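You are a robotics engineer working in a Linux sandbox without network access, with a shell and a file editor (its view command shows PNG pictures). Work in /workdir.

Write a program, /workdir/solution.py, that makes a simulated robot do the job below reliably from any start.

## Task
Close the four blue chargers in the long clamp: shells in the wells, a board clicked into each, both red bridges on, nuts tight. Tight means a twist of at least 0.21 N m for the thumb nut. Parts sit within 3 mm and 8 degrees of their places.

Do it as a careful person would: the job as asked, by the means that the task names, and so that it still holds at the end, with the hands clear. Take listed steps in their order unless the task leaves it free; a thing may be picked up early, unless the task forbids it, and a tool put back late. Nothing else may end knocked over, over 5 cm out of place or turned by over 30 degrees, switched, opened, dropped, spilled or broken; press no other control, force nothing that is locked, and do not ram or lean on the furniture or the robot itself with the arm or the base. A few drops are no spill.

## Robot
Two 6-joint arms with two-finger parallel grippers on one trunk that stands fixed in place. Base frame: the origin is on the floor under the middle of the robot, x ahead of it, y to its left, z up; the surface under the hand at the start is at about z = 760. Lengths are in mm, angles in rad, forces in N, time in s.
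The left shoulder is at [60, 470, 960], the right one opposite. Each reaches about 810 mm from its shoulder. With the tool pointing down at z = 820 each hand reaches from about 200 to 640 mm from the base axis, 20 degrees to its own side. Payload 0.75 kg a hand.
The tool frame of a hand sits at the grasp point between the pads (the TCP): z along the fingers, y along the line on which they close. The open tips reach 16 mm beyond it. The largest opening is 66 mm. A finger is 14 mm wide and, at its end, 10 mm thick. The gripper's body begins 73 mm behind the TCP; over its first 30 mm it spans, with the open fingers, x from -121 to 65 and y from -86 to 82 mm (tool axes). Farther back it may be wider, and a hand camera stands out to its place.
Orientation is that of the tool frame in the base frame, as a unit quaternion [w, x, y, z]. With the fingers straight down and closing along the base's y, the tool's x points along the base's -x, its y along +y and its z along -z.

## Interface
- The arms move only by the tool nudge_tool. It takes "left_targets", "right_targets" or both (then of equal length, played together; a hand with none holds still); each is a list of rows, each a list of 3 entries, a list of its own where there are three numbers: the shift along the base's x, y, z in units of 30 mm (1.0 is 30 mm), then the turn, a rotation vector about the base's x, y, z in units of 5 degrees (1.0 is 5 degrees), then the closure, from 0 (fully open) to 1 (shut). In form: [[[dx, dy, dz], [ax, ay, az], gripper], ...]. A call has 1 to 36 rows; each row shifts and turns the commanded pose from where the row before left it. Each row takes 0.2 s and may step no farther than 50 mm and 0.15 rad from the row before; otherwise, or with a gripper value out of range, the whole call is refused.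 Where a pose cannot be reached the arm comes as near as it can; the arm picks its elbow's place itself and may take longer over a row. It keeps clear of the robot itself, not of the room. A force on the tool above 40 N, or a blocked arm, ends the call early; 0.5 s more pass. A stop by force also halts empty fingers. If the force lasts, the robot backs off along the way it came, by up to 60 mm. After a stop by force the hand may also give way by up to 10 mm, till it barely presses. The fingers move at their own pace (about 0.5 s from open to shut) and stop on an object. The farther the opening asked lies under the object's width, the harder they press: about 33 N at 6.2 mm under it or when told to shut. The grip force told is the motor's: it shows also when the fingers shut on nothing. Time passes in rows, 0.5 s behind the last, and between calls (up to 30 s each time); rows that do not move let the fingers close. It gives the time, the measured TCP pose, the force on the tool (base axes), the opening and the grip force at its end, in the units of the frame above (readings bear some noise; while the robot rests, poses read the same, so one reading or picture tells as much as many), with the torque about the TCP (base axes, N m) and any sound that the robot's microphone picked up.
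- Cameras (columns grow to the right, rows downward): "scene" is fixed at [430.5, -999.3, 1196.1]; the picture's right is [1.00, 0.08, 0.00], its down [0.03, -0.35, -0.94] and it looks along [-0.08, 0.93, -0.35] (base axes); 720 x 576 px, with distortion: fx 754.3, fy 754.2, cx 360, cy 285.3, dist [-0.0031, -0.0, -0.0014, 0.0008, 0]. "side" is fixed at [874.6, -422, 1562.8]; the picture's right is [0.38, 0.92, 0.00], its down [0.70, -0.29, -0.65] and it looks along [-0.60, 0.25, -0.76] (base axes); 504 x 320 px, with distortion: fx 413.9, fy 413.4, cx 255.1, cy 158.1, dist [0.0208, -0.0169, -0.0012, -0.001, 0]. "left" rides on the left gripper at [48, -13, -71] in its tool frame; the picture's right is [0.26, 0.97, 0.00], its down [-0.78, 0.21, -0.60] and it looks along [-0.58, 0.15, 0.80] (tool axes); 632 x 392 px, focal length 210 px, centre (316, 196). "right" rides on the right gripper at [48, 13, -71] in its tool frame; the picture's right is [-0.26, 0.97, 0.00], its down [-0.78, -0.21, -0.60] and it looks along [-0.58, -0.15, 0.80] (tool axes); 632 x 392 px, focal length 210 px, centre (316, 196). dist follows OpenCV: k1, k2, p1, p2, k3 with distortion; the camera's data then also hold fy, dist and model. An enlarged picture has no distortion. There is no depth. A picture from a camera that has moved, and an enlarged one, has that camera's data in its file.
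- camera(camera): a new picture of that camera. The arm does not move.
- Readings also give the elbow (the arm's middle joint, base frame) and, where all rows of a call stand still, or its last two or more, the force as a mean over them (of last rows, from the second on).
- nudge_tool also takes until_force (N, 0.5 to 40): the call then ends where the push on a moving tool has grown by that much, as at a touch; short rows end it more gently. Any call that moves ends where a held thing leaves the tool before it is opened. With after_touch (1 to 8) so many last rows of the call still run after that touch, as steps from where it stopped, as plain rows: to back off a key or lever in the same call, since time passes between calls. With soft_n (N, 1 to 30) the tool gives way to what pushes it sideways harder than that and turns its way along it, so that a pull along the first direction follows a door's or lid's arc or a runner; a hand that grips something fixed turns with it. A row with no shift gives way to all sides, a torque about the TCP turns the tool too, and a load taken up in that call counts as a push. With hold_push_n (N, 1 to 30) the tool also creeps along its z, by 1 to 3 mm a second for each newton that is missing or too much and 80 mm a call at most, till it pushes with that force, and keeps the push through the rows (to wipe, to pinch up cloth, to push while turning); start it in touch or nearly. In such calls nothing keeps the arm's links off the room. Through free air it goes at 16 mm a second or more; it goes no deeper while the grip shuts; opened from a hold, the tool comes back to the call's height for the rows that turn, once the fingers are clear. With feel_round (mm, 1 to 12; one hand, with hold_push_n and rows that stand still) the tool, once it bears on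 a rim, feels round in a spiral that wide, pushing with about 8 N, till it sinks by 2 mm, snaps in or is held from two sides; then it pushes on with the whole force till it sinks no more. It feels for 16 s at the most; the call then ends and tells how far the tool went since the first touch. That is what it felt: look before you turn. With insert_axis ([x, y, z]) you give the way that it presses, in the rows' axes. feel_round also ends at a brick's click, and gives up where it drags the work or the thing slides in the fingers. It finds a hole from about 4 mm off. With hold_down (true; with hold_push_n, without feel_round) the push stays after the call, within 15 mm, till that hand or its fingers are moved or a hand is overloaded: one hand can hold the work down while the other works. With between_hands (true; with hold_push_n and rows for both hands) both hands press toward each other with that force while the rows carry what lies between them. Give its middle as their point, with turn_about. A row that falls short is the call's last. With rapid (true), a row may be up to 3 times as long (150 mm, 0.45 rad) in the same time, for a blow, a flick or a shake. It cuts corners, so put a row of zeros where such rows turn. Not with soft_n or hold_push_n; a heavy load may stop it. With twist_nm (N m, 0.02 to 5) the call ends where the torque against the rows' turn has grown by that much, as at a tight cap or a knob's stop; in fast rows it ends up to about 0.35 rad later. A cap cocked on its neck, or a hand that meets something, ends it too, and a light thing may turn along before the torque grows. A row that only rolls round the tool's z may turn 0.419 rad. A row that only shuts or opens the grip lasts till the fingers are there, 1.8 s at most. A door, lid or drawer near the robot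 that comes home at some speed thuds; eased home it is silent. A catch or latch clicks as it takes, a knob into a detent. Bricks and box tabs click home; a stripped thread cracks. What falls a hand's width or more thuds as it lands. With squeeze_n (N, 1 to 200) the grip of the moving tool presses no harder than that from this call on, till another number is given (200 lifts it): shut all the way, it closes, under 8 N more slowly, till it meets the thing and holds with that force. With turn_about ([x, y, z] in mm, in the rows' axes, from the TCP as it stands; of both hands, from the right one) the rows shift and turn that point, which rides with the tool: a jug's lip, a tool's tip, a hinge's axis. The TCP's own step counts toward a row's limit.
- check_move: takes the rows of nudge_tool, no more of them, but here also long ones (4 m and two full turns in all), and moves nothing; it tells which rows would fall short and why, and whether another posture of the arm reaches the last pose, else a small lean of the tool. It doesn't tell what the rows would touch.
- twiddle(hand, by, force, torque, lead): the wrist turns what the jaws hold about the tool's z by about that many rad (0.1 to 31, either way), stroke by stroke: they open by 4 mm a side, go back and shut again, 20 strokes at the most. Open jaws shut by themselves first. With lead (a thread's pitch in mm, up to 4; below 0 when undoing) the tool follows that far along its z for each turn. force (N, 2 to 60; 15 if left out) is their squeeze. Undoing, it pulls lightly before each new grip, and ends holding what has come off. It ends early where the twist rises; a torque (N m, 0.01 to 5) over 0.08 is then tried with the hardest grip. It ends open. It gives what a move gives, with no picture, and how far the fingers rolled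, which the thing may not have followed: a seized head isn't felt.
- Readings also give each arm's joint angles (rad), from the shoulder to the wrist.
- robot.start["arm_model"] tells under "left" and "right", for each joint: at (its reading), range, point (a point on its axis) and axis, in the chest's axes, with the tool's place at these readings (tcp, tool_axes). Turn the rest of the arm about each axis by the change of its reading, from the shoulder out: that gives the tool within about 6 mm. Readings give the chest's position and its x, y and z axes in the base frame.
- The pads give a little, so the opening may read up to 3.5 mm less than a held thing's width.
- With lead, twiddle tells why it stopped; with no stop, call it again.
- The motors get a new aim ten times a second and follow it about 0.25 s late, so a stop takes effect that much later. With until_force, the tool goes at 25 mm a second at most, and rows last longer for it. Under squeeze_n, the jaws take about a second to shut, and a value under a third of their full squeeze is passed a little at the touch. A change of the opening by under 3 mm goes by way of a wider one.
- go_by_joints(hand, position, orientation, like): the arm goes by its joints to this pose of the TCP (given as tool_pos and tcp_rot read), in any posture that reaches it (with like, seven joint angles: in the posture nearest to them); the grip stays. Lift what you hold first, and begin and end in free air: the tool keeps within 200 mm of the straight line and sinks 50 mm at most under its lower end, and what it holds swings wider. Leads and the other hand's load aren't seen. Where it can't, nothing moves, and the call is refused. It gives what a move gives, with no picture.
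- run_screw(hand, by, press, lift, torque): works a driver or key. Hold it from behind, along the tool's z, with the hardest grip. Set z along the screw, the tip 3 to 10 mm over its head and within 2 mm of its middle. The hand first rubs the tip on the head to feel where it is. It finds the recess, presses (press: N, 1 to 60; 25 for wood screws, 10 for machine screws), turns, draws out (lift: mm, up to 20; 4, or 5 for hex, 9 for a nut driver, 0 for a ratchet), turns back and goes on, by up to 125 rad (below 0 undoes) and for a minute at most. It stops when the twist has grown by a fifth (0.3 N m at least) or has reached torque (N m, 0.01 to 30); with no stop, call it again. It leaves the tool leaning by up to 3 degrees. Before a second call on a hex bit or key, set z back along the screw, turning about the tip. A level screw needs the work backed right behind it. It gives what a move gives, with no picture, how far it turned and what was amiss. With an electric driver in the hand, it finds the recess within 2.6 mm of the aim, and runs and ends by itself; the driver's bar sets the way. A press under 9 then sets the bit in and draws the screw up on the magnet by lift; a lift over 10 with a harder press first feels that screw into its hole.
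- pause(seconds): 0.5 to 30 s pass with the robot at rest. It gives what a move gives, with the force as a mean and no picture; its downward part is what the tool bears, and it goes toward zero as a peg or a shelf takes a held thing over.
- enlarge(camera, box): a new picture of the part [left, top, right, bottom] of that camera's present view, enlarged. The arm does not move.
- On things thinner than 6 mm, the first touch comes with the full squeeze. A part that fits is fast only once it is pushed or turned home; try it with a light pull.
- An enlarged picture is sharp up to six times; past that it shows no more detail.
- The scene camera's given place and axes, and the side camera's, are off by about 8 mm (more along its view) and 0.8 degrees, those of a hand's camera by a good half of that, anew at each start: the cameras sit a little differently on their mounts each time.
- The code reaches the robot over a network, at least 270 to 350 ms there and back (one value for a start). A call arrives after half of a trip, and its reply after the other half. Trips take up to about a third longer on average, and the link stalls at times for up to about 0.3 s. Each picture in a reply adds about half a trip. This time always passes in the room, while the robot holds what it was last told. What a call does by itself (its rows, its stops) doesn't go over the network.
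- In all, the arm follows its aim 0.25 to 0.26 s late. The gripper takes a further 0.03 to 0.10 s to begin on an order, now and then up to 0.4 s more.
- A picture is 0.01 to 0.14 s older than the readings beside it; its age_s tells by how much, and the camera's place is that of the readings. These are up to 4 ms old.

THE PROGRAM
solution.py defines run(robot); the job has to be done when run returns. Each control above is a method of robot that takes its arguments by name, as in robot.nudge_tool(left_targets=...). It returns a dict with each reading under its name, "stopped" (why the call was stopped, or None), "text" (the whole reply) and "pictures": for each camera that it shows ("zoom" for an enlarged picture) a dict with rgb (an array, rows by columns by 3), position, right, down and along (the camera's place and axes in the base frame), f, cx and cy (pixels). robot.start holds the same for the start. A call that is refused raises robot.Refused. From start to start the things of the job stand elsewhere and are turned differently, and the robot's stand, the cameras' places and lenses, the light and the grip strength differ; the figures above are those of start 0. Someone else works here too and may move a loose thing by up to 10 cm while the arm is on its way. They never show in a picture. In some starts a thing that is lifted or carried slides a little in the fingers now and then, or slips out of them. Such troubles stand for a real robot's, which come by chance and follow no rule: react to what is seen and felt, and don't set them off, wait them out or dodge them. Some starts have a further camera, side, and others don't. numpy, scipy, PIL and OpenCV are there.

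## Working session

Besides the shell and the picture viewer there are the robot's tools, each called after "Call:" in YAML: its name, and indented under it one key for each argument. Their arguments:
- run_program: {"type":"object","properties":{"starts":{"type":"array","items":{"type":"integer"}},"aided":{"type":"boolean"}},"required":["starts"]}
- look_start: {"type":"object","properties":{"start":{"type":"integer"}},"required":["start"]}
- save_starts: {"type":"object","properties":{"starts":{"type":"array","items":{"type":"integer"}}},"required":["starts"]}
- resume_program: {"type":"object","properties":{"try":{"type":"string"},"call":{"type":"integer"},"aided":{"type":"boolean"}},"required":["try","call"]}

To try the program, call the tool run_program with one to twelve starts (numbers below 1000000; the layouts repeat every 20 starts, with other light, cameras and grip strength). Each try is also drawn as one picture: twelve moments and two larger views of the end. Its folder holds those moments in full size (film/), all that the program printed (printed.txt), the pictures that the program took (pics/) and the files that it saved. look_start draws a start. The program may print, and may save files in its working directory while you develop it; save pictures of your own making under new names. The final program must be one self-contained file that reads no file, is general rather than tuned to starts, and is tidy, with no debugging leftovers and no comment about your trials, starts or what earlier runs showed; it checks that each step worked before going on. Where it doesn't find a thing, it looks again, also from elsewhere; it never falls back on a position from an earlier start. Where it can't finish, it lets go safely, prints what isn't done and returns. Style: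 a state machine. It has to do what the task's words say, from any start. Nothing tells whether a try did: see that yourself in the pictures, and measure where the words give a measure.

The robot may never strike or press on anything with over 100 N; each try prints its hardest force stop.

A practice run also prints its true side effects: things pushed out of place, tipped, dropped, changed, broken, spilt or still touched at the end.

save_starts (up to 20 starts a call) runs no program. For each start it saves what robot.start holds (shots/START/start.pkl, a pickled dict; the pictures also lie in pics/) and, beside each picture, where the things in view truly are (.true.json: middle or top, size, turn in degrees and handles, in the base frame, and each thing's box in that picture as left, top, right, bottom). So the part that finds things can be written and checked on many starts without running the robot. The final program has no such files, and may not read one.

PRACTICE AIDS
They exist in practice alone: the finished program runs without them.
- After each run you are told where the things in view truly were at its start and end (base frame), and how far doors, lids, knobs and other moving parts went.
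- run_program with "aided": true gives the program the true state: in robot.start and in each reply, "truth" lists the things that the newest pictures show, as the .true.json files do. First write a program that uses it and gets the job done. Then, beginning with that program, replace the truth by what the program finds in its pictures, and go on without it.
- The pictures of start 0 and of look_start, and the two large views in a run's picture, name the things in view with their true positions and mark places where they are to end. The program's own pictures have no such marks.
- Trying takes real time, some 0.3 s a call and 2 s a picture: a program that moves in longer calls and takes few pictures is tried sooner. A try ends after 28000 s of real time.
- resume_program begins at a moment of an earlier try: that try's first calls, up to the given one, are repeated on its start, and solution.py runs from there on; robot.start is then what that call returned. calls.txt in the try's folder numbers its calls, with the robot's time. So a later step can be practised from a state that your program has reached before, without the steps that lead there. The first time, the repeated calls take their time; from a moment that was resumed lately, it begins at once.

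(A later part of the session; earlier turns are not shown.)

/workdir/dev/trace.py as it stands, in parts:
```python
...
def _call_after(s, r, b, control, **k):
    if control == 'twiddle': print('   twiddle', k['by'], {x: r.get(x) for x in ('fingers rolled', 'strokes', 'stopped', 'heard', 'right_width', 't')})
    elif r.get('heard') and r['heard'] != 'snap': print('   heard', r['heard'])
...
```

Call:
run_program:
  starts: [100,101,103,104,105,108,110,111,113,115,116,117]

```text
start 100: the program ran to its end; ended at 1906 s after 786 calls; force stops 0; side effects: none; picture: runs/022_start100/film.png
truly, at the start (base frame, mm): blue shell middle [457.0, 19.0, 793.0], turned -87.0 degrees; blue shell middle [460.0, -41.0, 793.0], turned -87.0 degrees; blue shell middle [463.0, -101.0, 793.0], turned -87.0 degrees; blue shell middle [466.0, -160.0, 793.0], turned -87.0 degrees; red bridge middle [536.0, -129.0, 767.0], turned -73.0 degrees; red bridge middle [313.0, 7.0, 767.0], turned 101.0 degrees; tested board middle [403.0, 17.0, 791.0], turned -87.0 degrees; tested board middle [406.0, -43.0, 791.0], turned -87.0 degrees; tested board middle [409.0, -103.0, 791.0], turned -87.0 degrees; tested board middle [412.0, -163.0, 791.0], turned -87.0 degrees; thumb nut middle [383.0, -379.0, 768.0], turned -62.0 degrees; thumb nut middle [390.0, -282.0, 768.0], turned 133.0 degrees; grey kit tray middle [434.0, -72.0, 774.0], turned -87.0 degrees; test button middle [594.0, 22.0, 787.0], slid to -0.0 (shut 0.0, open 3.0); tester power button middle [594.0, -25.0, 787.0], slid to -0.0 (shut 0.0, open 3.0); usb test plug middle [553.0, -75.0, 764.0], turned -90.0 degrees
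truly, at the end (base frame, mm): blue shell middle [461.0, -280.0, 792.0], turned -90.0 degrees; blue shell middle [460.0, -482.0, 792.0], turned -90.0 degrees; blue shell middle [461.0, -409.0, 792.0], turned -90.0 degrees; blue shell middle [460.0, -352.0, 792.0], turned -91.0 degrees; red bridge middle [459.0, -445.0, 831.0], turned -90.0 degrees; red bridge middle [460.0, -315.0, 831.0], turned 97.0 degrees; tested board middle [461.0, -281.0, 804.0], turned -92.0 degrees; tested board middle [460.0, -482.0, 804.0], turned -89.0 degrees; tested board middle [461.0, -409.0, 804.0], turned -91.0 degrees; tested board middle [460.0, -352.0, 804.0], turned -91.0 degrees; thumb nut middle [460.0, -445.0, 847.0], turned 144.0 degrees; thumb nut middle [460.0, -315.0, 847.0], turned -4.0 degrees; screw tub middle [540.0, 400.0, 888.0], turned -90.0 degrees; rubber stamp middle [540.0, 550.0, 889.0], turned -90.0 degrees; sponge middle [680.0, 400.0, 866.0]
truly, parts that move: test button slides from 0 (shut) to 3 (open) mm: -0 at the start, -0 to -0 on the way, -0 at the end; tester power button slides from 0 (shut) to 3 (open) mm: -0 at the start, -0 to -0 on the way, -0 at the end
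[38] Trouble: the shell stopped 13 mm over its seat
[50] Trouble: the shell stopped 14 mm over its seat
[68] Trouble: the shell stopped 13 mm over its seat
[80] Trouble: the shell stopped 13 mm over its seat
[97] Trouble: the shell stopped 13 mm over its seat
[467] Trouble: the bridge is not where it was
real time 1691 calls 786 pics 66

start 101: the program ran to its end; ended at 1816 s after 943 calls; force stops 0; side effects: none; picture: runs/022_start101/film.png
truly, at the start (base frame, mm): blue shell middle [383.0, 200.0, 793.0], turned -98.0 degrees; blue shell middle [375.0, 141.0, 793.0], turned -98.0 degrees; blue shell middle [366.0, 81.0, 793.0], turned -98.0 degrees; blue shell middle [357.0, 22.0, 793.0], turned -98.0 degrees; red bridge middle [243.0, 211.0, 767.0], turned 94.0 degrees; red bridge middle [325.0, -285.0, 767.0], turned -99.0 degrees; tested board middle [330.0, 208.0, 791.0], turned -98.0 degrees; tested board middle [321.0, 149.0, 791.0], turned -98.0 degrees; tested board middle [313.0, 89.0, 791.0], turned -98.0 degrees; tested board middle [304.0, 30.0, 791.0], turned -98.0 degrees; thumb nut middle [235.0, -54.0, 768.0], turned -98.0 degrees; thumb nut middle [260.0, -115.0, 768.0], turned 85.0 degrees; grey kit tray middle [344.0, 115.0, 774.0], turned -98.0 degrees; test button middle [544.0, 172.0, 787.0], slid to -0.0 (shut 0.0, open 3.0); tester power button middle [544.0, 125.0, 787.0], slid to -0.0 (shut 0.0, open 3.0); usb test plug middle [503.0, 75.0, 764.0], turned -90.0 degrees
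truly, at the end (base frame, mm): blue shell middle [411.0, -128.0, 792.0], turned -91.0 degrees; blue shell middle [411.0, -332.0, 792.0], turned -90.0 degrees; blue shell middle [411.0, -258.0, 792.0], turned -90.0 degrees; blue shell middle [410.0, -202.0, 792.0], turned -90.0 degrees; red bridge middle [410.0, -296.0, 832.0], turned 90.0 degrees; red bridge middle [410.0, -165.0, 832.0], turned -90.0 degrees; tested board middle [411.0, -128.0, 804.0], turned -92.0 degrees; tested board middle [411.0, -332.0, 804.0], turned -91.0 degrees; tested board middle [411.0, -258.0, 804.0], turned -88.0 degrees; tested board middle [410.0, -202.0, 804.0], turned -89.0 degrees; thumb nut middle [410.0, -165.0, 852.0], turned 41.0 degrees; thumb nut middle [410.0, -295.0, 851.0], turned 148.0 degrees; grey kit tray middle [347.0, 122.0, 774.0], turned -99.0 degrees; screw tub middle [490.0, 550.0, 888.0], turned -90.0 degrees; test button middle [544.0, 172.0, 787.0], slid to -0.0 (shut 0.0, open 3.0); tester power button middle [544.0, 125.0, 787.0], slid to -0.0 (shut 0.0, open 3.0)
truly, parts that move: test button slides from 0 (shut) to 3 (open) mm: -0 at the start, -0 to -0 on the way, -0 at the end; tester power button slides from 0 (shut) to 3 (open) mm: -0 at the start, -0 to -0 on the way, -0 at the end
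[384] Trouble: the board stopped 15 mm over its seat
[398] Trouble: the board stopped 15 mm over its seat
[419] Trouble: the board stopped 16 mm over its seat
[439] Trouble: the board stopped 16 mm over its seat
[458] Trouble: the board stopped 16 mm over its seat
[475] Trouble: the board stopped 16 mm over its seat
[487] Trouble: the board stopped 16 mm over its seat
[598] Trouble: the board stopped 15 mm over its seat
real time 1688 calls 943 pics 70

start 103: the program ran to its end; ended at 1740 s after 745 calls; force stops 0; side effects: none; picture: runs/022_start103/film.png
truly, at the start (base frame, mm): blue shell middle [404.0, 7.0, 793.0], turned -103.0 degrees; blue shell middle [391.0, -51.0, 793.0], turned -103.0 degrees; blue shell middle [378.0, -110.0, 793.0], turned -103.0 degrees; blue shell middle [365.0, -168.0, 793.0], turned -103.0 degrees; red bridge middle [353.0, 136.0, 767.0], turned -32.0 degrees; red bridge middle [351.0, -371.0, 767.0], turned 82.0 degrees; tested board middle [352.0, 19.0, 791.0], turned -102.0 degrees; tested board middle [339.0, -39.0, 791.0], turned -102.0 degrees; tested board middle [326.0, -98.0, 791.0], turned -102.0 degrees; tested board middle [312.0, -156.0, 791.0], turned -102.0 degrees; thumb nut middle [480.0, -133.0, 768.0], turned 25.0 degrees; thumb nut middle [467.0, -233.0, 768.0], turned 178.0 degrees; grey kit tray middle [358.0, -74.0, 774.0], turned -103.0 degrees; test button middle [544.0, 22.0, 787.0], slid to -0.0 (shut 0.0, open 3.0); tester power button middle [544.0, -25.0, 787.0], slid to -0.0 (shut 0.0, open 3.0); usb test plug middle [503.0, -75.0, 764.0], turned -90.0 degrees
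truly, at the end (base frame, mm): blue shell middle [411.0, -278.0, 792.0], turned -90.0 degrees; blue shell middle [410.0, -481.0, 792.0], turned -91.0 degrees; blue shell middle [411.0, -409.0, 792.0], turned -90.0 degrees; blue shell middle [410.0, -350.0, 792.0], turned -91.0 degrees; red bridge middle [409.0, -315.0, 831.0], turned -90.0 degrees; red bridge middle [411.0, -445.0, 831.0], turned -90.0 degrees; tested board middle [411.0, -278.0, 804.0], turned -92.0 degrees; tested board middle [410.0, -481.0, 804.0], turned -91.0 degrees; tested board middle [411.0, -409.0, 804.0], turned -92.0 degrees; tested board middle [410.0, -350.0, 804.0], turned -94.0 degrees; thumb nut middle [410.0, -315.0, 847.0], turned -34.0 degrees; thumb nut middle [410.0, -445.0, 847.0], turned 124.0 degrees; fitted charger board middle [591.0, -266.0, 770.0], turned -50.0 degrees; closing jig middle [630.0, -380.0, 781.0], turned -90.0 degrees
truly, parts that move: test button slides from 0 (shut) to 3 (open) mm: -0 at the start, -0 to -0 on the way, -0 at the end; tester power button slides from 0 (shut) to 3 (open) mm: -0 at the start, -0 to -0 on the way, -0 at the end
[259] Trouble: the board stopped 32 mm over its seat
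real time 1603 calls 745 pics 57

start 104: the program ran to its end; ended at 2116 s after 905 calls; force stops 0; side effects: none; picture: runs/022_start104/film.png
truly, at the start (base frame, mm): blue shell middle [472.0, 130.0, 793.0], turned -90.0 degrees; blue shell middle [472.0, 70.0, 793.0], turned -90.0 degrees; blue shell middle [472.0, 10.0, 793.0], turned -90.0 degrees; blue shell middle [472.0, -50.0, 793.0], turned -90.0 degrees; red bridge middle [317.0, 66.0, 767.0], turned -81.0 degrees; red bridge middle [349.0, -181.0, 767.0], turned -98.0 degrees; tested board middle [418.0, 130.0, 791.0], turned -90.0 degrees; tested board middle [418.0, 70.0, 791.0], turned -90.0 degrees; tested board middle [418.0, 10.0, 791.0], turned -90.0 degrees; tested board middle [418.0, -50.0, 791.0], turned -90.0 degrees; thumb nut middle [563.0, -124.0, 768.0], turned -166.0 degrees; thumb nut middle [375.0, -412.0, 768.0], turned 173.0 degrees; grey kit tray middle [445.0, 40.0, 774.0], turned -90.0 degrees; usb test plug middle [553.0, 25.0, 764.0], turned -90.0 degrees; test button middle [594.0, 122.0, 787.0], slid to -0.0 (shut 0.0, open 3.0); tester power button middle [594.0, 75.0, 787.0], slid to -0.0 (shut 0.0, open 3.0)
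truly, at the end (base frame, mm): blue shell middle [461.0, -178.0, 792.0], turned -90.0 degrees; blue shell middle [461.0, -379.0, 792.0], turned -90.0 degrees; blue shell middle [461.0, -310.0, 792.0], turned -90.0 degrees; blue shell middle [460.0, -253.0, 792.0], turned -90.0 degrees; red bridge middle [460.0, -345.0, 832.0], turned -93.0 degrees; red bridge middle [460.0, -215.0, 831.0], turned -90.0 degrees; tested board middle [461.0, -178.0, 804.0], turned -89.0 degrees; tested board middle [461.0, -379.0, 804.0], turned -90.0 degrees; tested board middle [461.0, -310.0, 804.0], turned -90.0 degrees; tested board middle [460.0, -253.0, 804.0], turned -90.0 degrees; thumb nut middle [460.0, -345.0, 848.0], turned -7.0 degrees; thumb nut middle [460.0, -215.0, 847.0], turned 118.0 degrees; screw tub middle [540.0, 500.0, 888.0], turned -90.0 degrees; grey kit tray middle [449.0, 40.0, 774.0], turned -89.0 degrees
truly, parts that move: test button slides from 0 (shut) to 3 (open) mm: -0 at the start, -0 to -0 on the way, -0 at the end; tester power button slides from 0 (shut) to 3 (open) mm: -0 at the start, -0 to -0 on the way, -0 at the end
[191] Trouble: the shell stopped 16 mm over its seat
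[494] Trouble: the board stopped 14 mm over its seat
[508] Trouble: the board stopped 15 mm over its seat
[521] Trouble: the board stopped 15 mm over its seat
real time 1987 calls 905 pics 72

start 105: the program ran to its end; ended at 1459 s after 796 calls; force stops 0; side effects: bridge nut is still touched; picture: runs/022_start105/film.png
truly, at the start (base frame, mm): blue shell middle [434.0, 226.0, 793.0], turned -87.0 degrees; blue shell middle [436.0, 166.0, 793.0], turned -87.0 degrees; blue shell middle [439.0, 106.0, 793.0], turned -87.0 degrees; blue shell middle [442.0, 46.0, 793.0], turned -87.0 degrees; red bridge middle [287.0, 109.0, 767.0], turned -130.0 degrees; red bridge middle [284.0, -188.0, 767.0], turned -166.0 degrees; tested board middle [380.0, 223.0, 791.0], turned -87.0 degrees; tested board middle [383.0, 163.0, 791.0], turned -87.0 degrees; tested board middle [385.0, 103.0, 791.0], turned -87.0 degrees; tested board middle [388.0, 43.0, 791.0], turned -87.0 degrees; thumb nut middle [316.0, -101.0, 768.0], turned -7.0 degrees; thumb nut middle [257.0, -260.0, 768.0], turned -99.0 degrees; grey kit tray middle [411.0, 134.0, 774.0], turned -87.0 degrees; fitted charger board middle [567.0, -14.0, 770.0], turned -105.0 degrees; usb test plug middle [503.0, 75.0, 764.0], turned -90.0 degrees; charger middle [578.0, -17.0, 770.0], turned -105.0 degrees
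truly, at the end (base frame, mm): blue shell middle [411.0, -129.0, 792.0], turned -90.0 degrees; blue shell middle [410.0, -331.0, 792.0], turned -90.0 degrees; blue shell middle [410.0, -259.0, 792.0], turned -91.0 degrees; blue shell middle [410.0, -202.0, 792.0], turned -90.0 degrees; red bridge middle [410.0, -295.0, 832.0], turned -90.0 degrees; red bridge middle [410.0, -165.0, 832.0], turned -97.0 degrees; tested board middle [411.0, -129.0, 804.0], turned -87.0 degrees; tested board middle [410.0, -331.0, 804.0], turned -90.0 degrees; tested board middle [410.0, -259.0, 804.0], turned -90.0 degrees; tested board middle [410.0, -202.0, 804.0], turned -91.0 degrees; thumb nut middle [409.0, -164.0, 869.0], turned -13.0 degrees; thumb nut middle [410.0, -165.0, 853.0], turned -128.0 degrees; fitted charger board middle [591.0, -116.0, 770.0], turned -50.0 degrees; charger middle [600.0, -108.0, 770.0], turned -50.0 degrees; fitted charger board middle [567.0, -14.0, 770.0], turned -105.0 degrees; charger middle [578.0, -17.0, 770.0], turned -105.0 degrees
truly, parts that move: test button slides from 0 (shut) to 3 (open) mm: -0 at the start, -0 to -0 on the way, -0 at the end; tester power button slides from 0 (shut) to 3 (open) mm: -0 at the start, -0 to -0 on the way, -0 at the end
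[75] Trouble: the shell stopped 10 mm over its seat
[82] Trouble: the shell stopped 18 mm over its seat
[98] Trouble: the shell stopped 9 mm over its seat
[741] Trouble: the right arm was stopped: stopped in row 25 (right hand): the arm was blocked; the commanded pose is
[742] Trouble: the right arm was stopped: stopped in row 3 (right hand): the held thing left the tool; the commanded
[758] Trouble: the nut stopped 22 mm over its seat
[762] Trouble: the nut stopped 20 mm over its seat
[766] Trouble: the nut stopped 22 mm over its seat
[770] Trouble: the nut stopped 22 mm over its seat
[774] Trouble: the nut stopped 22 mm over its seat
[777] Trouble: the nut stopped 22 mm over its seat
[781] Trouble: the nut stopped 22 mm over its seat
[785] Trouble: the nut stopped 22 mm over its seat
[789] Trouble: the nut stopped 23 mm over its seat
[793] Trouble: the nut stopped 22 mm over its seat
[796] Trouble: the nut stopped 22 mm over its seat
real time 1431 calls 796 pics 74

start 108: the program ran to its end; ended at 1265 s after 630 calls; force stops 0; side effects: none; picture: runs/022_start108/film.png
truly, at the start (base frame, mm): blue shell middle [365.0, 71.0, 793.0], turned -102.0 degrees; blue shell middle [352.0, 13.0, 793.0], turned -102.0 degrees; blue shell middle [340.0, -46.0, 793.0], turned -102.0 degrees; blue shell middle [328.0, -105.0, 793.0], turned -102.0 degrees; red bridge middle [365.0, 189.0, 767.0], turned -24.0 degrees; red bridge middle [501.0, -126.0, 767.0], turned 83.0 degrees; tested board middle [312.0, 82.0, 791.0], turned -102.0 degrees; tested board middle [300.0, 24.0, 791.0], turned -102.0 degrees; tested board middle [287.0, -35.0, 791.0], turned -102.0 degrees; tested board middle [275.0, -94.0, 791.0], turned -102.0 degrees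; thumb nut middle [293.0, -226.0, 768.0], turned 105.0 degrees; thumb nut middle [322.0, -391.0, 768.0], turned 15.0 degrees; grey kit tray middle [320.0, -11.0, 774.0], turned -102.0 degrees; usb test plug middle [503.0, 25.0, 764.0], turned -90.0 degrees; tester power button middle [544.0, 75.0, 787.0], slid to -0.0 (shut 0.0, open 3.0); test button middle [544.0, 122.0, 787.0], slid to -0.0 (shut 0.0, open 3.0)
truly, at the end (base frame, mm): blue shell middle [411.0, -179.0, 792.0], turned -90.0 degrees; blue shell middle [411.0, -381.0, 792.0], turned -90.0 degrees; blue shell middle [410.0, -309.0, 792.0], turned -90.0 degrees; blue shell middle [411.0, -251.0, 792.0], turned -90.0 degrees; red bridge middle [322.0, -12.0, 796.0], turned -102.0 degrees; red bridge middle [410.0, -215.0, 832.0], turned 90.0 degrees; tested board middle [411.0, -179.0, 804.0], turned -87.0 degrees; tested board middle [411.0, -381.0, 804.0], turned -90.0 degrees; tested board middle [410.0, -309.0, 804.0], turned -89.0 degrees; tested board middle [411.0, -251.0, 804.0], turned -90.0 degrees; thumb nut middle [293.0, -226.0, 768.0], turned 105.0 degrees; thumb nut middle [322.0, -391.0, 768.0], turned 15.0 degrees; screw tub middle [490.0, 500.0, 888.0], turned -90.0 degrees; charger tester middle [595.0, 150.0, 810.0], turned -90.0 degrees; test button middle [544.0, 122.0, 787.0], slid to -0.0 (shut 0.0, open 3.0); sponge middle [630.0, 500.0, 866.0]
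truly, parts that move: tester power button slides from 0 (shut) to 3 (open) mm: -0 at the start, -0 to -0 on the way, -0 at the end; test button slides from 0 (shut) to 3 (open) mm: -0 at the start, -0 to -0 on the way, -0 at the end
[433] Trouble: the bridge is not seen in the fingers
[444] Trouble: the bridge stopped -6 mm over its seat
[459] Trouble: the bridge stopped -5 mm over its seat
[473] Trouble: the bridge stopped -5 mm over its seat
[489] Trouble: the bridge stopped -5 mm over its seat
[491] Trouble: the bridge is not seen in the fingers
[506] Trouble: the bridge stopped -4 mm over its seat
[520] Trouble: the bridge stopped -5 mm over its seat
[537] Trouble: the bridge stopped -6 mm over its seat
[573] Trouble: no bridge was found within reach
[592] Trouble: no bridge was found within reach
[611] Trouble: no bridge was found within reach
[630] Trouble: no bridge was found within reach
real time 1417 calls 630 pics 83

start 110: the program ran to its end; ended at 2227 s after 861 calls; force stops 0; side effects: none; picture: runs/022_start110/film.png
truly, at the start (base frame, mm): blue shell middle [415.0, 142.0, 793.0], turned -94.0 degrees; blue shell middle [410.0, 82.0, 793.0], turned -94.0 degrees; blue shell middle [406.0, 22.0, 793.0], turned -94.0 degrees; blue shell middle [402.0, -38.0, 793.0], turned -94.0 degrees; red bridge middle [273.0, 130.0, 767.0], turned -74.0 degrees; red bridge middle [296.0, -165.0, 767.0], turned 130.0 degrees; tested board middle [361.0, 145.0, 791.0], turned -94.0 degrees; tested board middle [357.0, 86.0, 791.0], turned -94.0 degrees; tested board middle [352.0, 26.0, 791.0], turned -94.0 degrees; tested board middle [348.0, -34.0, 791.0], turned -94.0 degrees; thumb nut middle [288.0, -384.0, 768.0],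 turned 153.0 degrees; thumb nut middle [504.0, -207.0, 768.0], turned -32.0 degrees; grey kit tray middle [381.0, 54.0, 774.0], turned -94.0 degrees; tester power button middle [544.0, 75.0, 787.0], slid to -0.0 (shut 0.0, open 3.0); test button middle [544.0, 122.0, 787.0], slid to -0.0 (shut 0.0, open 3.0); usb test plug middle [503.0, 25.0, 764.0], turned -90.0 degrees
truly, at the end (base frame, mm): blue shell middle [410.0, -180.0, 792.0], turned -91.0 degrees; blue shell middle [410.0, -379.0, 792.0], turned -93.0 degrees; blue shell middle [411.0, -310.0, 792.0], turned -90.0 degrees; blue shell middle [411.0, -249.0, 792.0], turned -90.0 degrees; red bridge middle [410.0, -345.0, 832.0], turned -97.0 degrees; red bridge middle [410.0, -215.0, 831.0], turned 89.0 degrees; tested board middle [410.0, -180.0, 804.0], turned -91.0 degrees; tested board middle [410.0, -379.0, 804.0], turned -93.0 degrees; tested board middle [411.0, -310.0, 804.0], turned -86.0 degrees; tested board middle [411.0, -249.0, 804.0], turned -87.0 degrees; thumb nut middle [410.0, -345.0, 847.0], turned -102.0 degrees; thumb nut middle [410.0, -215.0, 847.0], turned -122.0 degrees; screw tub middle [490.0, 500.0, 888.0], turned -90.0 degrees; grey kit tray middle [382.0, 55.0, 774.0], turned -93.0 degrees; test button middle [544.0, 122.0, 787.0], slid to -0.0 (shut 0.0, open 3.0)
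truly, parts that move: tester power button slides from 0 (shut) to 3 (open) mm: -0 at the start, -0 to -0 on the way, -0 at the end; test button slides from 0 (shut) to 3 (open) mm: -0 at the start, -0 to -0 on the way, -0 at the end
[154] Trouble: the shell stopped 16 mm over its seat
[399] Trouble: the board stopped 34 mm over its seat
[602] Trouble: the bridge stopped 6 mm over its seat
real time 1857 calls 861 pics 68

start 111: the program ran to its end; ended at 1883 s after 861 calls; force stops 0; side effects: none; picture: runs/022_start111/film.png
truly, at the start (base frame, mm): blue shell middle [422.0, 130.0, 793.0], turned -90.0 degrees; blue shell middle [422.0, 70.0, 793.0], turned -90.0 degrees; blue shell middle [422.0, 10.0, 793.0], turned -90.0 degrees; blue shell middle [422.0, -50.0, 793.0], turned -90.0 degrees; red bridge middle [289.0, 123.0, 767.0], turned -107.0 degrees; red bridge middle [286.0, -135.0, 767.0], turned 69.0 degrees; tested board middle [368.0, 130.0, 791.0], turned -90.0 degrees; tested board middle [368.0, 70.0, 791.0], turned -90.0 degrees; tested board middle [368.0, 10.0, 791.0], turned -90.0 degrees; tested board middle [368.0, -50.0, 791.0], turned -90.0 degrees; thumb nut middle [480.0, -164.0, 768.0], turned -150.0 degrees; thumb nut middle [295.0, -336.0, 768.0], turned -141.0 degrees; grey kit tray middle [395.0, 40.0, 774.0], turned -90.0 degrees; tester power button middle [544.0, 75.0, 787.0], slid to -0.0 (shut 0.0, open 3.0); test button middle [544.0, 122.0, 787.0], slid to -0.0 (shut 0.0, open 3.0); usb test plug middle [503.0, 25.0, 764.0], turned -90.0 degrees
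truly, at the end (base frame, mm): blue shell middle [410.0, -178.0, 792.0], turned -92.0 degrees; blue shell middle [410.0, -379.0, 792.0], turned -90.0 degrees; blue shell middle [411.0, -308.0, 792.0], turned -90.0 degrees; blue shell middle [411.0, -250.0, 792.0], turned -90.0 degrees; red bridge middle [409.0, -346.0, 831.0], turned -91.0 degrees; red bridge middle [411.0, -214.0, 831.0], turned 90.0 degrees; tested board middle [410.0, -178.0, 804.0], turned -90.0 degrees; tested board middle [410.0, -379.0, 804.0], turned -91.0 degrees; tested board middle [411.0, -308.0, 804.0], turned -92.0 degrees; tested board middle [411.0, -249.0, 804.0], turned -90.0 degrees; thumb nut middle [410.0, -345.0, 847.0], turned -143.0 degrees; thumb nut middle [410.0, -215.0, 847.0], turned 161.0 degrees; screw tub middle [490.0, 500.0, 888.0], turned -90.0 degrees; grey kit tray middle [399.0, 43.0, 774.0], turned -88.0 degrees; test button middle [544.0, 122.0, 787.0], slid to -0.0 (shut 0.0, open 3.0); sponge middle [630.0, 500.0, 866.0]
truly, parts that move: tester power button slides from 0 (shut) to 3 (open) mm: -0 at the start, -0 to -0 on the way, -0 at the end; test button slides from 0 (shut) to 3 (open) mm: -0 at the start, -0 to -0 on the way, -0 at the end
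[276] Trouble: the board stopped 34 mm over its seat
[577] Trouble: the left arm was stopped: stopped in row 9 (left hand): the held thing left the tool; the commanded p
[578] Trouble: the bridge has slipped out of the fingers
real time 1703 calls 861 pics 67

start 113: the program ran to its end; ended at 1708 s after 716 calls; force stops 0; side effects: none; picture: runs/022_start113/film.png
truly, at the start (base frame, mm): blue shell middle [401.0, 96.0, 793.0], turned -90.0 degrees; blue shell middle [401.0, 36.0, 793.0], turned -90.0 degrees; blue shell middle [401.0, -24.0, 793.0], turned -90.0 degrees; blue shell middle [401.0, -84.0, 793.0], turned -90.0 degrees; red bridge middle [270.0, 141.0, 767.0], turned 62.0 degrees; red bridge middle [271.0, -31.0, 767.0], turned 67.0 degrees; tested board middle [347.0, 96.0, 791.0], turned -90.0 degrees; tested board middle [347.0, 36.0, 791.0], turned -90.0 degrees; tested board middle [347.0, -24.0, 791.0], turned -90.0 degrees; tested board middle [347.0, -84.0, 791.0], turned -90.0 degrees; thumb nut middle [471.0, -99.0, 768.0], turned -150.0 degrees; thumb nut middle [332.0, -245.0, 768.0], turned -43.0 degrees; grey kit tray middle [374.0, 6.0, 774.0], turned -90.0 degrees; tester power button middle [544.0, 75.0, 787.0], slid to -0.0 (shut 0.0, open 3.0); test button middle [544.0, 122.0, 787.0], slid to -0.0 (shut 0.0, open 3.0); usb test plug middle [503.0, 25.0, 764.0], turned -90.0 degrees
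truly, at the end (base frame, mm): blue shell middle [410.0, -180.0, 792.0], turned -91.0 degrees; blue shell middle [410.0, -381.0, 792.0], turned -89.0 degrees; blue shell middle [410.0, -309.0, 792.0], turned -90.0 degrees; blue shell middle [411.0, -249.0, 792.0], turned -91.0 degrees; red bridge middle [409.0, -345.0, 832.0], turned 91.0 degrees; red bridge middle [410.0, -215.0, 832.0], turned -86.0 degrees; tested board middle [410.0, -180.0, 804.0], turned -91.0 degrees; tested board middle [410.0, -381.0, 804.0], turned -88.0 degrees; tested board middle [410.0, -309.0, 804.0], turned -89.0 degrees; tested board middle [411.0, -249.0, 804.0], turned -90.0 degrees; thumb nut middle [410.0, -215.0, 853.0], turned 67.0 degrees; thumb nut middle [410.0, -345.0, 847.0], turned -3.0 degrees; screw tub middle [490.0, 500.0, 888.0], turned -90.0 degrees; test button middle [544.0, 122.0, 787.0], slid to -0.0 (shut 0.0, open 3.0); grey kit tray middle [376.0, 9.0, 774.0], turned -91.0 degrees
truly, parts that move: tester power button slides from 0 (shut) to 3 (open) mm: -0 at the start, -0 to -0 on the way, -0 at the end; test button slides from 0 (shut) to 3 (open) mm: -0 at the start, -0 to -0 on the way, -0 at the end
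[154] Trouble: the shell stopped 16 mm over its seat
[507] Trouble: the bridge stopped 5 mm over its seat
real time 1466 calls 716 pics 57

start 115: the program ran to its end; ended at 2260 s after 937 calls; force stops 0; side effects: none; picture: runs/022_start115/film.png
truly, at the start (base frame, mm): blue shell middle [419.0, 114.0, 793.0], turned -84.0 degrees; blue shell middle [425.0, 54.0, 793.0], turned -84.0 degrees; blue shell middle [432.0, -5.0, 793.0], turned -84.0 degrees; blue shell middle [439.0, -65.0, 793.0], turned -84.0 degrees; red bridge middle [264.0, 83.0, 767.0], turned -107.0 degrees; red bridge middle [368.0, 209.0, 767.0], turned -7.0 degrees; tested board middle [365.0, 108.0, 791.0], turned -84.0 degrees; tested board middle [372.0, 48.0, 791.0], turned -84.0 degrees; tested board middle [378.0, -11.0, 791.0], turned -84.0 degrees; tested board middle [385.0, -71.0, 791.0], turned -84.0 degrees; thumb nut middle [305.0, -396.0, 768.0], turned -85.0 degrees; thumb nut middle [286.0, -63.0, 768.0], turned -89.0 degrees; grey kit tray middle [402.0, 22.0, 774.0], turned -84.0 degrees; usb test plug middle [503.0, 25.0, 764.0], turned -90.0 degrees; tester power button middle [544.0, 75.0, 787.0], slid to -0.0 (shut 0.0, open 3.0); test button middle [544.0, 122.0, 787.0], slid to -0.0 (shut 0.0, open 3.0)
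truly, at the end (base frame, mm): blue shell middle [411.0, -178.0, 792.0], turned -90.0 degrees; blue shell middle [410.0, -380.0, 792.0], turned -90.0 degrees; blue shell middle [411.0, -309.0, 792.0], turned -90.0 degrees; blue shell middle [411.0, -251.0, 792.0], turned -90.0 degrees; red bridge middle [410.0, -215.0, 832.0], turned 86.0 degrees; red bridge middle [410.0, -345.0, 831.0], turned -97.0 degrees; tested board middle [411.0, -178.0, 804.0], turned -90.0 degrees; tested board middle [410.0, -380.0, 804.0], turned -92.0 degrees; tested board middle [411.0, -309.0, 804.0], turned -90.0 degrees; tested board middle [411.0, -251.0, 804.0], turned -90.0 degrees; thumb nut middle [410.0, -345.0, 847.0], turned -152.0 degrees; thumb nut middle [410.0, -215.0, 854.0], turned 146.0 degrees; grey kit tray middle [407.0, 25.0, 774.0], turned -82.0 degrees; usb test plug middle [503.0, 25.0, 764.0], turned -90.0 degrees; fitted charger board middle [567.0, -64.0, 770.0], turned -105.0 degrees; charger middle [578.0, -67.0, 770.0], turned -105.0 degrees
truly, parts that move: tester power button slides from 0 (shut) to 3 (open) mm: -0 at the start, -0 to -0 on the way, -0 at the end; test button slides from 0 (shut) to 3 (open) mm: -0 at the start, -0 to -0 on the way, -0 at the end
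[732] Trouble: the nut is not seen on its stud
[746] Trouble: the right arm was stopped: stopped in row 3 (right hand): the held thing left the tool; the commanded
[747] Trouble: the nut has slipped out of the fingers
[766] Trouble: no nut was found within reach
[785] Trouble: no nut was found within reach
[804] Trouble: no nut was found within reach
[823] Trouble: no nut was found within reach
[842] Trouble: no nut was found within reach
[861] Trouble: no nut was found within reach
[880] Trouble: no nut was found within reach
[899] Trouble: no nut was found within reach
[918] Trouble: no nut was found within reach
[937] Trouble: no nut was found within reach
real time 2172 calls 937 pics 150

start 116: the program ran to its end; ended at 1246 s after 671 calls; force stops 0; side effects: bridge nut is still touched; picture: runs/022_start116/film.png
truly, at the start (base frame, mm): blue shell middle [436.0, 102.0, 793.0], turned -92.0 degrees; blue shell middle [434.0, 42.0, 793.0], turned -92.0 degrees; blue shell middle [432.0, -18.0, 793.0], turned -92.0 degrees; blue shell middle [430.0, -78.0, 793.0], turned -92.0 degrees; red bridge middle [283.0, -53.0, 767.0], turned -136.0 degrees; red bridge middle [322.0, -158.0, 767.0], turned -165.0 degrees; tested board middle [382.0, 104.0, 791.0], turned -92.0 degrees; tested board middle [380.0, 44.0, 791.0], turned -92.0 degrees; tested board middle [378.0, -16.0, 791.0], turned -92.0 degrees; tested board middle [376.0, -76.0, 791.0], turned -92.0 degrees; thumb nut middle [270.0, -230.0, 768.0], turned -104.0 degrees; thumb nut middle [460.0, -270.0, 768.0], turned 122.0 degrees; grey kit tray middle [406.0, 13.0, 774.0], turned -92.0 degrees; test button middle [544.0, 72.0, 787.0], slid to -0.0 (shut 0.0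, open 3.0); tester power button middle [544.0, 25.0, 787.0], slid to -0.0 (shut 0.0, open 3.0); usb test plug middle [503.0, -25.0, 764.0], turned -90.0 degrees
truly, at the end (base frame, mm): blue shell middle [411.0, -229.0, 792.0], turned -90.0 degrees; blue shell middle [410.0, -432.0, 792.0], turned -89.0 degrees; blue shell middle [410.0, -358.0, 792.0], turned -92.0 degrees; blue shell middle [411.0, -300.0, 792.0], turned -90.0 degrees; red bridge middle [411.0, -394.0, 832.0], turned -90.0 degrees; red bridge middle [410.0, -264.0, 832.0], turned -89.0 degrees; tested board middle [411.0, -229.0, 804.0], turned -92.0 degrees; tested board middle [410.0, -432.0, 804.0], turned -88.0 degrees; tested board middle [410.0, -358.0, 804.0], turned -90.0 degrees; tested board middle [411.0, -300.0, 804.0], turned -90.0 degrees; thumb nut middle [410.0, -265.0, 852.0], turned 166.0 degrees; thumb nut middle [410.0, -264.0, 868.0], turned -144.0 degrees; fitted charger board middle [591.0, -216.0, 770.0], turned -50.0 degrees; charger middle [600.0, -208.0, 770.0], turned -50.0 degrees; fitted charger board middle [567.0, -114.0, 770.0], turned -105.0 degrees; charger middle [578.0, -117.0, 770.0], turned -105.0 degrees
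truly, parts that move: test button slides from 0 (shut) to 3 (open) mm: -0 at the start, -0 to -0 on the way, -0 at the end; tester power button slides from 0 (shut) to 3 (open) mm: -0 at the start, -0 to -0 on the way, -0 at the end
[106] Trouble: the shell stopped 18 mm over its seat
[476] Trouble: the right arm was stopped: stopped in row 10 (right hand): the held thing left the tool; the commande
[478] Trouble: the bridge has slipped out of the fingers
[598] Trouble: the nut is not seen on its stud
[613] Trouble: the right arm was stopped: stopped in row 3 (right hand): the held thing left the tool; the commanded
[614] Trouble: the nut has slipped out of the fingers
[634] Trouble: the nut stopped 21 mm over its seat
[638] Trouble: the nut stopped 21 mm over its seat
[642] Trouble: the nut stopped 21 mm over its seat
[646] Trouble: the nut stopped 20 mm over its seat
[650] Trouble: the nut stopped 21 mm over its seat
[654] Trouble: the nut stopped 20 mm over its seat
[658] Trouble: the nut stopped 20 mm over its seat
[662] Trouble: the nut stopped 20 mm over its seat
[666] Trouble: the nut stopped 20 mm over its seat
[671] Trouble: the nut stopped 21 mm over its seat
real time 1305 calls 671 pics 63

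start 117: the program ran to its end; ended at 2360 s after 1078 calls; force stops 0; side effects: none; picture: runs/022_start117/film.png
truly, at the start (base frame, mm): blue shell middle [415.0, 196.0, 793.0], turned -90.0 degrees; blue shell middle [415.0, 136.0, 793.0], turned -90.0 degrees; blue shell middle [414.0, 76.0, 793.0], turned -90.0 degrees; blue shell middle [414.0, 16.0, 793.0], turned -90.0 degrees; red bridge middle [292.0, -168.0, 767.0], turned -164.0 degrees; red bridge middle [276.0, 12.0, 767.0], turned -69.0 degrees; tested board middle [361.0, 196.0, 791.0], turned -90.0 degrees; tested board middle [361.0, 136.0, 791.0], turned -90.0 degrees; tested board middle [360.0, 76.0, 791.0], turned -90.0 degrees; tested board middle [360.0, 16.0, 791.0], turned -90.0 degrees; thumb nut middle [474.0, -91.0, 768.0], turned 4.0 degrees; thumb nut middle [308.0, -262.0, 768.0], turned 119.0 degrees; grey kit tray middle [387.0, 106.0, 774.0], turned -90.0 degrees; usb test plug middle [503.0, 75.0, 764.0], turned -90.0 degrees; fitted charger board middle [567.0, -14.0, 770.0], turned -105.0 degrees; charger middle [578.0, -17.0, 770.0], turned -105.0 degrees
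truly, at the end (base frame, mm): blue shell middle [411.0, -130.0, 792.0], turned -91.0 degrees; blue shell middle [411.0, -331.0, 792.0], turned -90.0 degrees; blue shell middle [411.0, -259.0, 792.0], turned -91.0 degrees; blue shell middle [410.0, -202.0, 792.0], turned -90.0 degrees; red bridge middle [410.0, -295.0, 832.0], turned -90.0 degrees; red bridge middle [410.0, -165.0, 832.0], turned -90.0 degrees; tested board middle [411.0, -130.0, 804.0], turned -92.0 degrees; tested board middle [411.0, -331.0, 804.0], turned -90.0 degrees; tested board middle [411.0, -259.0, 804.0], turned -92.0 degrees; tested board middle [410.0, -202.0, 804.0], turned -95.0 degrees; thumb nut middle [410.0, -295.0, 848.0], turned -91.0 degrees; thumb nut middle [410.0, -165.0, 854.0], turned -42.0 degrees; grey kit tray middle [393.0, 110.0, 774.0], turned -88.0 degrees; fitted charger board middle [591.0, -116.0, 770.0], turned -50.0 degrees; fitted charger board middle [567.0, -14.0, 770.0], turned -105.0 degrees; charger middle [600.0, -108.0, 770.0], turned -50.0 degrees
truly, parts that move: test button slides from 0 (shut) to 3 (open) mm: -0 at the start, -0 to -0 on the way, -0 at the end; tester power button slides from 0 (shut) to 3 (open) mm: -0 at the start, -0 to -0 on the way, -0 at the end
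[531] Trouble: the board stopped 14 mm over its seat
[544] Trouble: the board stopped 14 mm over its seat
[560] Trouble: the board stopped 15 mm over its seat
[869] Trouble: the nut is not seen on its stud
[887] Trouble: the right arm was stopped: stopped in row 3 (right hand): the held thing left the tool; the commanded
[888] Trouble: the nut has slipped out of the fingers
[907] Trouble: no nut was found within reach
[926] Trouble: no nut was found within reach
[945] Trouble: no nut was found within reach
[964] Trouble: no nut was found within reach
[983] Trouble: no nut was found within reach
[1002] Trouble: no nut was found within reach
[1021] Trouble: no nut was found within reach
[1040] Trouble: no nut was found within reach
[1059] Trouble: no nut was found within reach
[1078] Trouble: no nut was found within reach
real time 2292 calls 1078 pics 157
```

```bash
cd /workdir; for s in 100 101 103 104 105 110 111 113 115 116 117; do echo "#### $s"; awk '/== 10 nut/{f=1} f' runs/022_start$s/trace.txt | grep -E "twiddle|confirm p.* nut|twists|Trouble|heard" | head -24 | sed -E "s/'fingers rolled'/r/; s/'strokes'/n/; s/'right_width'/w/; s/'heard': None, //; s/'stopped': None, //; s/moved \([^)]*\)//; s/, 't': [0-9.]*//" | cut -c1-230; done | head -150
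```

```text
#### 100
[549]    confirm p50 nut True s1.00/52  at (381.5 -282.1 775.5) 
[572]    twiddle 10 {r: 10.001, n: 4, w: 41.4}
[574]    confirm p52 nut True s0.88/52  at (-0.2 63.3 62.7) missed clamp
[588]    twiddle 10 {r: 10.001, n: 4, w: 43.3}
[590]    confirm p53 nut True s1.00/52  at (0.1 63.6 61.3) 
[596]    twiddle 10 {r: 10.001, n: 4, w: 65.8}
[598]    confirm p54 nut True s0.86/52  at (0.0 63.7 59.5) 
[615]    twiddle 10 {r: 10.001, n: 5, w: 65.7}
[617]    confirm p55 nut True s1.00/52  at (-0.1 63.8 57.6) 
[634]    twiddle 10 {r: 3.142, n: 2, 'stopped': 'the grip shut on nothing', w: 0.0}
[636]    confirm p56 nut True s0.76/52  at (0.1 63.6 56.9) 
[672] twists [ 0.06 -0.03  0.05  0.04] (0.1, -0.0) (0.19, 0.006) (0.23, 0.012) (0.18, 0.032) (0.2, 0.034) (0.19, 0.045) (0.2, 0.054) (0.23, 0.064) (0.19, 0.073) (0.22, 0.088) (0.19, 0.1) (0.06, 0.113) (0.14, 0.116) (0.2, 0.13) (0.
[677]    confirm p57 nut True s1.00/52  at (-0.4 64.6 57.7) 
[679]    confirm p58 nut True s1.00/52  at (376.7 -377.0 776.0) 
[700]    twiddle 10 {r: 10.001, n: 4, w: 65.6}
[702]    confirm p60 nut True s0.93/52  at (-0.1 -65.7 64.2) 
[710]    twiddle 10 {r: 6.126, n: 4, w: 65.6}
[712]    confirm p61 nut True s0.73/46  at (-0.3 -65.1 63.0) 
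[714]    twiddle 10 {r: 7.156, n: 7, w: 42.0}
[716]    confirm p62 nut True s0.89/52  at (-0.4 -64.8 61.5) 
[720]    twiddle 10 {r: 10.001, n: 5, w: 66.1}
[722]    confirm p63 nut True s1.00/52  at (-0.1 -64.5 59.8) 
[727]    twiddle 10 {r: 9.25, n: 4, w: 65.6}
[729]    confirm p64 nut True s0.87/52  at (-0.2 -64.6 58.8) 
#### 101
[796]    confirm p62 nut True s1.00/52  at (237.0 -53.4 775.9) 
[818]    twiddle 10 {r: 8.796, n: 4, 'stopped': 'the grip shut on nothing', w: 0.0}
[820]    confirm p64 nut True s1.00/52  at (0.0 64.6 64.1) 
[859] twists [0.04 0.08 0.01 0.02] (0.03, 0.008) (0.02, 0.021) (0.01, 0.027) (0.05, 0.04) (0.03, 0.05) (0.05, 0.057) (0.04, 0.069) (0.03, 0.075) (0.01, 0.092) (0.05, 0.095) (0.01, 0.109) (0.02, 0.123) (0.01, 0.126) (0.02, 0.143) (
[864]    confirm p65 nut True s0.98/52  at (-0.4 64.6 63.3) 
[866]    confirm p66 nut True s1.00/52  at (263.1 -114.2 775.8) 
[895]    twiddle 10 {r: 10.001, n: 5, w: 65.1}
[897]    confirm p68 nut True s0.85/52  at (0.1 -65.3 64.2) 
[899]    twiddle 10 {r: 7.522, n: 6, 'stopped': 'the grip shut on nothing', w: 0.1}
[901]    confirm p69 nut True s0.83/51  at (-0.2 -65.2 62.9) 
[937] twists [ 0.04 -0.02 -0.01  0.01] (0.06, 0.001) (-0.01, 0.017) (0.06, 0.025) (0.0, 0.032) (0.0, 0.049) (0.05, 0.055) (0.01, 0.07) (0.03, 0.078) (0.03, 0.084) (-0.01, 0.098) (0.03, 0.104) (0.0, 0.117) (0.01, 0.124) (0.0, 0.139
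[942]    confirm p70 nut True s0.94/52  at (-0.1 -65.5 62.1) missed clamp
#### 103
[520]    confirm p43 nut True s1.00/52  at (485.8 -137.2 775.7) 
[546]    twiddle 10 {r: 10.001, n: 4, w: 65.9}
[548]    confirm p45 nut True s0.95/52  at (-0.3 64.1 63.3) 
[560]    twiddle 10 {r: 10.001, n: 4, w: 64.0}
[562]    confirm p46 nut True s1.00/52  at (0.3 64.6 62.5) 
[568]    twiddle 10 {r: 10.001, n: 6, w: 42.7}
[570]    confirm p47 nut True s0.95/52  at (0.2 64.7 60.9) 
[580]    twiddle 10 {r: 8.378, n: 4, 'stopped': 'it has come off its thread and is still held', 'heard': 'pop', w: 26.6}
[582]    confirm p48 nut True s0.98/52  at (0.0 64.5 59.0) 
[622] twists [-0.01  0.03  0.03  0.02] (0.04, 0.0) (0.08, 0.007) (0.11, 0.024) (0.11, 0.041) (0.11, 0.047) (0.1, 0.051) (0.02, 0.074) (0.05, 0.077) (0.1, 0.086) (0.12, 0.095) (0.12, 0.107) (0.08, 0.121) (0.14, 0.128) (0.11, 0.135)
[627]    confirm p49 nut True s0.96/52  at (-0.2 64.4 58.6) 
[629]    confirm p50 nut True s1.00/52  at (471.9 -237.2 775.8) 
[652]    twiddle 10 {r: 10.001, n: 4, w: 65.4}
[654]    confirm p52 nut True s0.92/52  at (-0.3 -65.9 63.6) 
[664]    twiddle 10 {r: 9.25, n: 4, w: 65.9}
[666]    confirm p53 nut True s0.98/52  at (-0.3 -65.3 62.4) 
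[671]    twiddle 10 {r: 10.001, n: 5, w: 65.6}
[673]    confirm p54 nut True s1.00/52  at (0.3 -64.6 60.6) 
[680]    twiddle 10 {r: 10.001, n: 5, w: 62.5}
[682]    confirm p55 nut True s1.00/52  at (0.4 -64.8 58.8) 
[694]    twiddle 10 {r: 1.745, n: 3, 'stopped': 'the twist at the wrist rose to the torque asked for', w: 65.9}
[696]    confirm p56 nut True s1.00/50  at (0.1 -64.8 58.9) 
[739] twists [ 0.01 -0.01  0.    0.01] (0.11, 0.004) (0.18, 0.007) (0.17, 0.014) (0.15, 0.027) (0.21, 0.038) (0.14, 0.043) (0.21, 0.057) (0.19, 0.064) (0.2, 0.079) (0.18, 0.086) (0.23, 0.097) (0.21, 0.111) (0.2, 0.117) (0.24, 0.12
[744]    confirm p57 nut True s0.98/52  at (-0.2 -65.0 58.2) 
#### 104
[681]    confirm p55 nut True s1.00/52  at (374.7 -412.9 776.0) 
[703]    twiddle 10 {r: 2.251, n: 3, w: 66.0}
[705]    confirm p57 nut True s0.95/52  at (0.1 64.1 66.1) 
[712]    twiddle 10 {r: 9.215, n: 4, w: 65.9}
[714]    confirm p58 nut True s1.00/50  at (-0.3 64.6 64.0) 
[717]    twiddle 10 {r: 8.814, n: 4, w: 65.4}
[719]    confirm p59 nut True s0.90/52  at (-0.2 64.7 62.8) 
[733]    twiddle 10 {r: 10.001, n: 7, w: 62.6}
[735]    confirm p60 nut True s0.89/52  at (-0.1 64.9 61.0) 
[738]    twiddle 10 {r: 7.54, n: 7, 'stopped': 'it has come off its thread and is still held', w: 26.9}
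[740]    confirm p61 nut True s1.00/52  at (-0.2 64.5 59.3) 
[776] twists [0.01 0.03 0.03 0.01] (0.07, 0.009) (0.01, 0.024) (0.04, 0.038) (0.03, 0.039) (0.02, 0.058) (0.02, 0.057) (0.05, 0.076) (0.09, 0.079) (0.11, 0.082) (0.05, 0.096) (0.15, 0.108) (0.12, 0.114) (0.2, 0.129) (0.14, 0.135) 
[781]    confirm p62 nut True s0.96/52  at (-0.3 64.7 58.7) 
[784]    confirm p63 nut True s1.00/49  at (565.6 -127.0 775.8) 
[813]    confirm p65 nut True s1.00/52  at (290.3 -199.7 776.0) 
[815]    confirm p66 nut True s1.00/52  at (290.3 -199.6 775.9) 
[836]    twiddle 10 {r: 6.999, n: 4, w: 65.9}
[838]    confirm p68 nut True s0.98/46  at (-0.3 -64.6 65.5) 
[840]    twiddle 10 {r: 3.77, n: 4, w: 65.8}
[842]    confirm p69 nut True s0.91/52  at (-0.3 -65.0 64.4) 
[857]    twiddle 10 {r: 9.093, n: 5, w: 65.7}
[859]    confirm p70 nut True s0.90/47  at (-0.3 -64.6 62.6) 
[861]    twiddle 10 {r: 8.378, n: 4, 'stopped': 'the arm has no room for the strokes', w: 26.2}
[863]    confirm p71 nut True s0.99/52  at (-0.3 -64.9 60.8) 
#### 105
[720]    confirm p60 nut True s1.00/52  at (250.0 -262.8 775.8) 
[738]    twiddle 10 {r: 6.65, n: 4, w: 65.5}
[740]    confirm p62 nut True s1.00/52  at (-0.3 64.6 65.1) 
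[741] Trouble: the right arm was stopped: stopped in row 25 (right hand): the arm was blocked; the commanded pose is now the measured one
[742] Trouble: the right arm was stopped: stopped in row 3 (right hand): the held thing left the tool; the commanded pose is now the measured one
[744]    confirm p63 nut True s1.00/52  at (312.5 -105.7 775.6) 
[758] Trouble: the nut stopped 22 mm over its seat
[762] Trouble: the nut stopped 20 mm over its seat
[766] Trouble: the nut stopped 22 mm over its seat
[770] Trouble: the nut stopped 22 mm over its seat
[774] Trouble: the nut stopped 22 mm over its seat
[777] Trouble: the nut stopped 22 mm over its seat
[781] Trouble: the nut stopped 22 mm over its seat
[785] Trouble: the nut stopped 22 mm over its seat
[789] Trouble: the nut stopped 23 mm over its seat
[793] Trouble: the nut stopped 22 mm over its seat
[796] Trouble: the nut stopped 22 mm over its seat
#### 110
[627]    confirm p51 nut True s1.00/52  at (508.0 -206.4 775.7) 
[648]    twiddle 10 {r: 3.665, n: 3, w: 65.9}
[650]    confirm p53 nut True s0.98/52  at (-0.4 64.6 65.4) 
[657]    twiddle 10 {r: 8.552, n: 4, w: 66.0}
[659]    confirm p54 nut True s1.00/52  at (-0.1 64.4 64.0) 
[662]    twiddle 10 {r: 10.001, n: 4, w: 66.1}
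[664]    confirm p55 nut True s1.00/52  at (0.4 64.8 61.7) 
[673]    twiddle 10 {r: 10.001, n: 7, w: 41.6}
[675]    confirm p56 nut True s0.93/52  at (0.1 64.5 60.4) 
[682]    twiddle 10 {r: 7.383, n: 4, 'stopped': 'the twist at the wrist rose to the torque asked for', w: 66.1}
[684]    confirm p57 nut True s1.00/52  at (-0.2 64.5 58.6) 
[722] twists [-0.01  0.01 -0.03  0.06] (0.14, 0.004) (0.1, 0.012) (0.13, 0.019) (0.12, 0.032) (0.11, 0.042) (0.08, 0.053) (0.09, 0.061) (0.03, 0.076) (0.04, 0.09) (0.09, 0.094) (0.09, 0.103) (0.07, 0.113) (0.16, 0.121) (0.16, 0.12
[727]    confirm p58 nut True s0.98/52  at (-0.4 64.3 57.9) 
[729]    confirm p59 nut True s1.00/52  at (291.8 -385.2 775.8) 
[749]    twiddle 10 {r: 6.597, n: 8, w: 42.4}
[751]    confirm p61 nut True s0.83/52  at (-0.4 -65.4 65.3) 
[762]    twiddle 10 {r: 4.922, n: 4, w: 65.9}
[764]    confirm p62 nut True s0.89/52  at (-0.4 -65.3 64.2) 
[776]    twiddle 10 {r: 1.745, n: 2, w: 65.5}
[778]    confirm p63 nut True s0.93/52  at (-0.5 -65.5 63.6) 
[780]    twiddle 10 {r: 5.812, n: 7, w: 42.4}
[782]    confirm p64 nut True s0.89/52  at (-0.6 -65.6 62.2) 
[794]    twiddle 10 {r: 9.076, n: 4, w: 65.7}
[796]    confirm p65 nut True s0.97/52  at (-0.5 -65.4 60.5) 
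#### 111
[642]    confirm p54 nut True s1.00/52  at (291.6 -335.3 775.8) 
[662]    twiddle 10 {r: 8.901, n: 8, w: 41.8}
[664]    confirm p56 nut True s0.91/52  at (-0.9 63.9 64.5) 
[668]    twiddle 10 {r: 10.001, n: 4, w: 64.6}
[670]    confirm p57 nut True s1.00/52  at (-0.4 65.4 62.9) 
[677]    twiddle 10 {r: 10.001, n: 5, w: 63.8}
[679]    confirm p58 nut True s0.94/52  at (-0.5 64.6 60.8) 
[686]    twiddle 10 {r: 8.779, n: 6, 'stopped': 'the twist at the wrist rose to the torque asked for', w: 65.7}
[688]    confirm p59 nut True s1.00/52  at (-0.5 64.6 59.0) 
[728] twists [-0.    0.03 -0.02  0.05] (0.07, -0.003) (0.17, 0.012) (0.22, 0.016) (0.17, 0.027) (0.18, 0.036) (0.17, 0.047) (0.17, 0.067) (0.13, 0.069) (0.18, 0.079) (0.16, 0.09) (0.22, 0.101) (0.23, 0.107) (0.26, 0.117) (0.19, 0.
[733]    confirm p60 nut True s0.94/52  at (-0.5 64.4 58.5) 
[736]    confirm p61 nut True s1.00/52  at (478.1 -162.7 775.9) missed tray
[764]    twiddle 10 {r: 10.001, n: 4, w: 65.7}
[766]    confirm p63 nut True s0.86/52  at (-0.6 -65.1 64.0) 
[778]    twiddle 10 {r: 10.001, n: 4, w: 65.4}
[780]    confirm p64 nut True s0.99/52  at (-0.4 -64.3 62.2) 
[795]    twiddle 10 {r: 10.001, n: 4, w: 66.0}
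[797]    confirm p65 nut True s1.00/52  at (-0.5 -64.6 60.9) 
```

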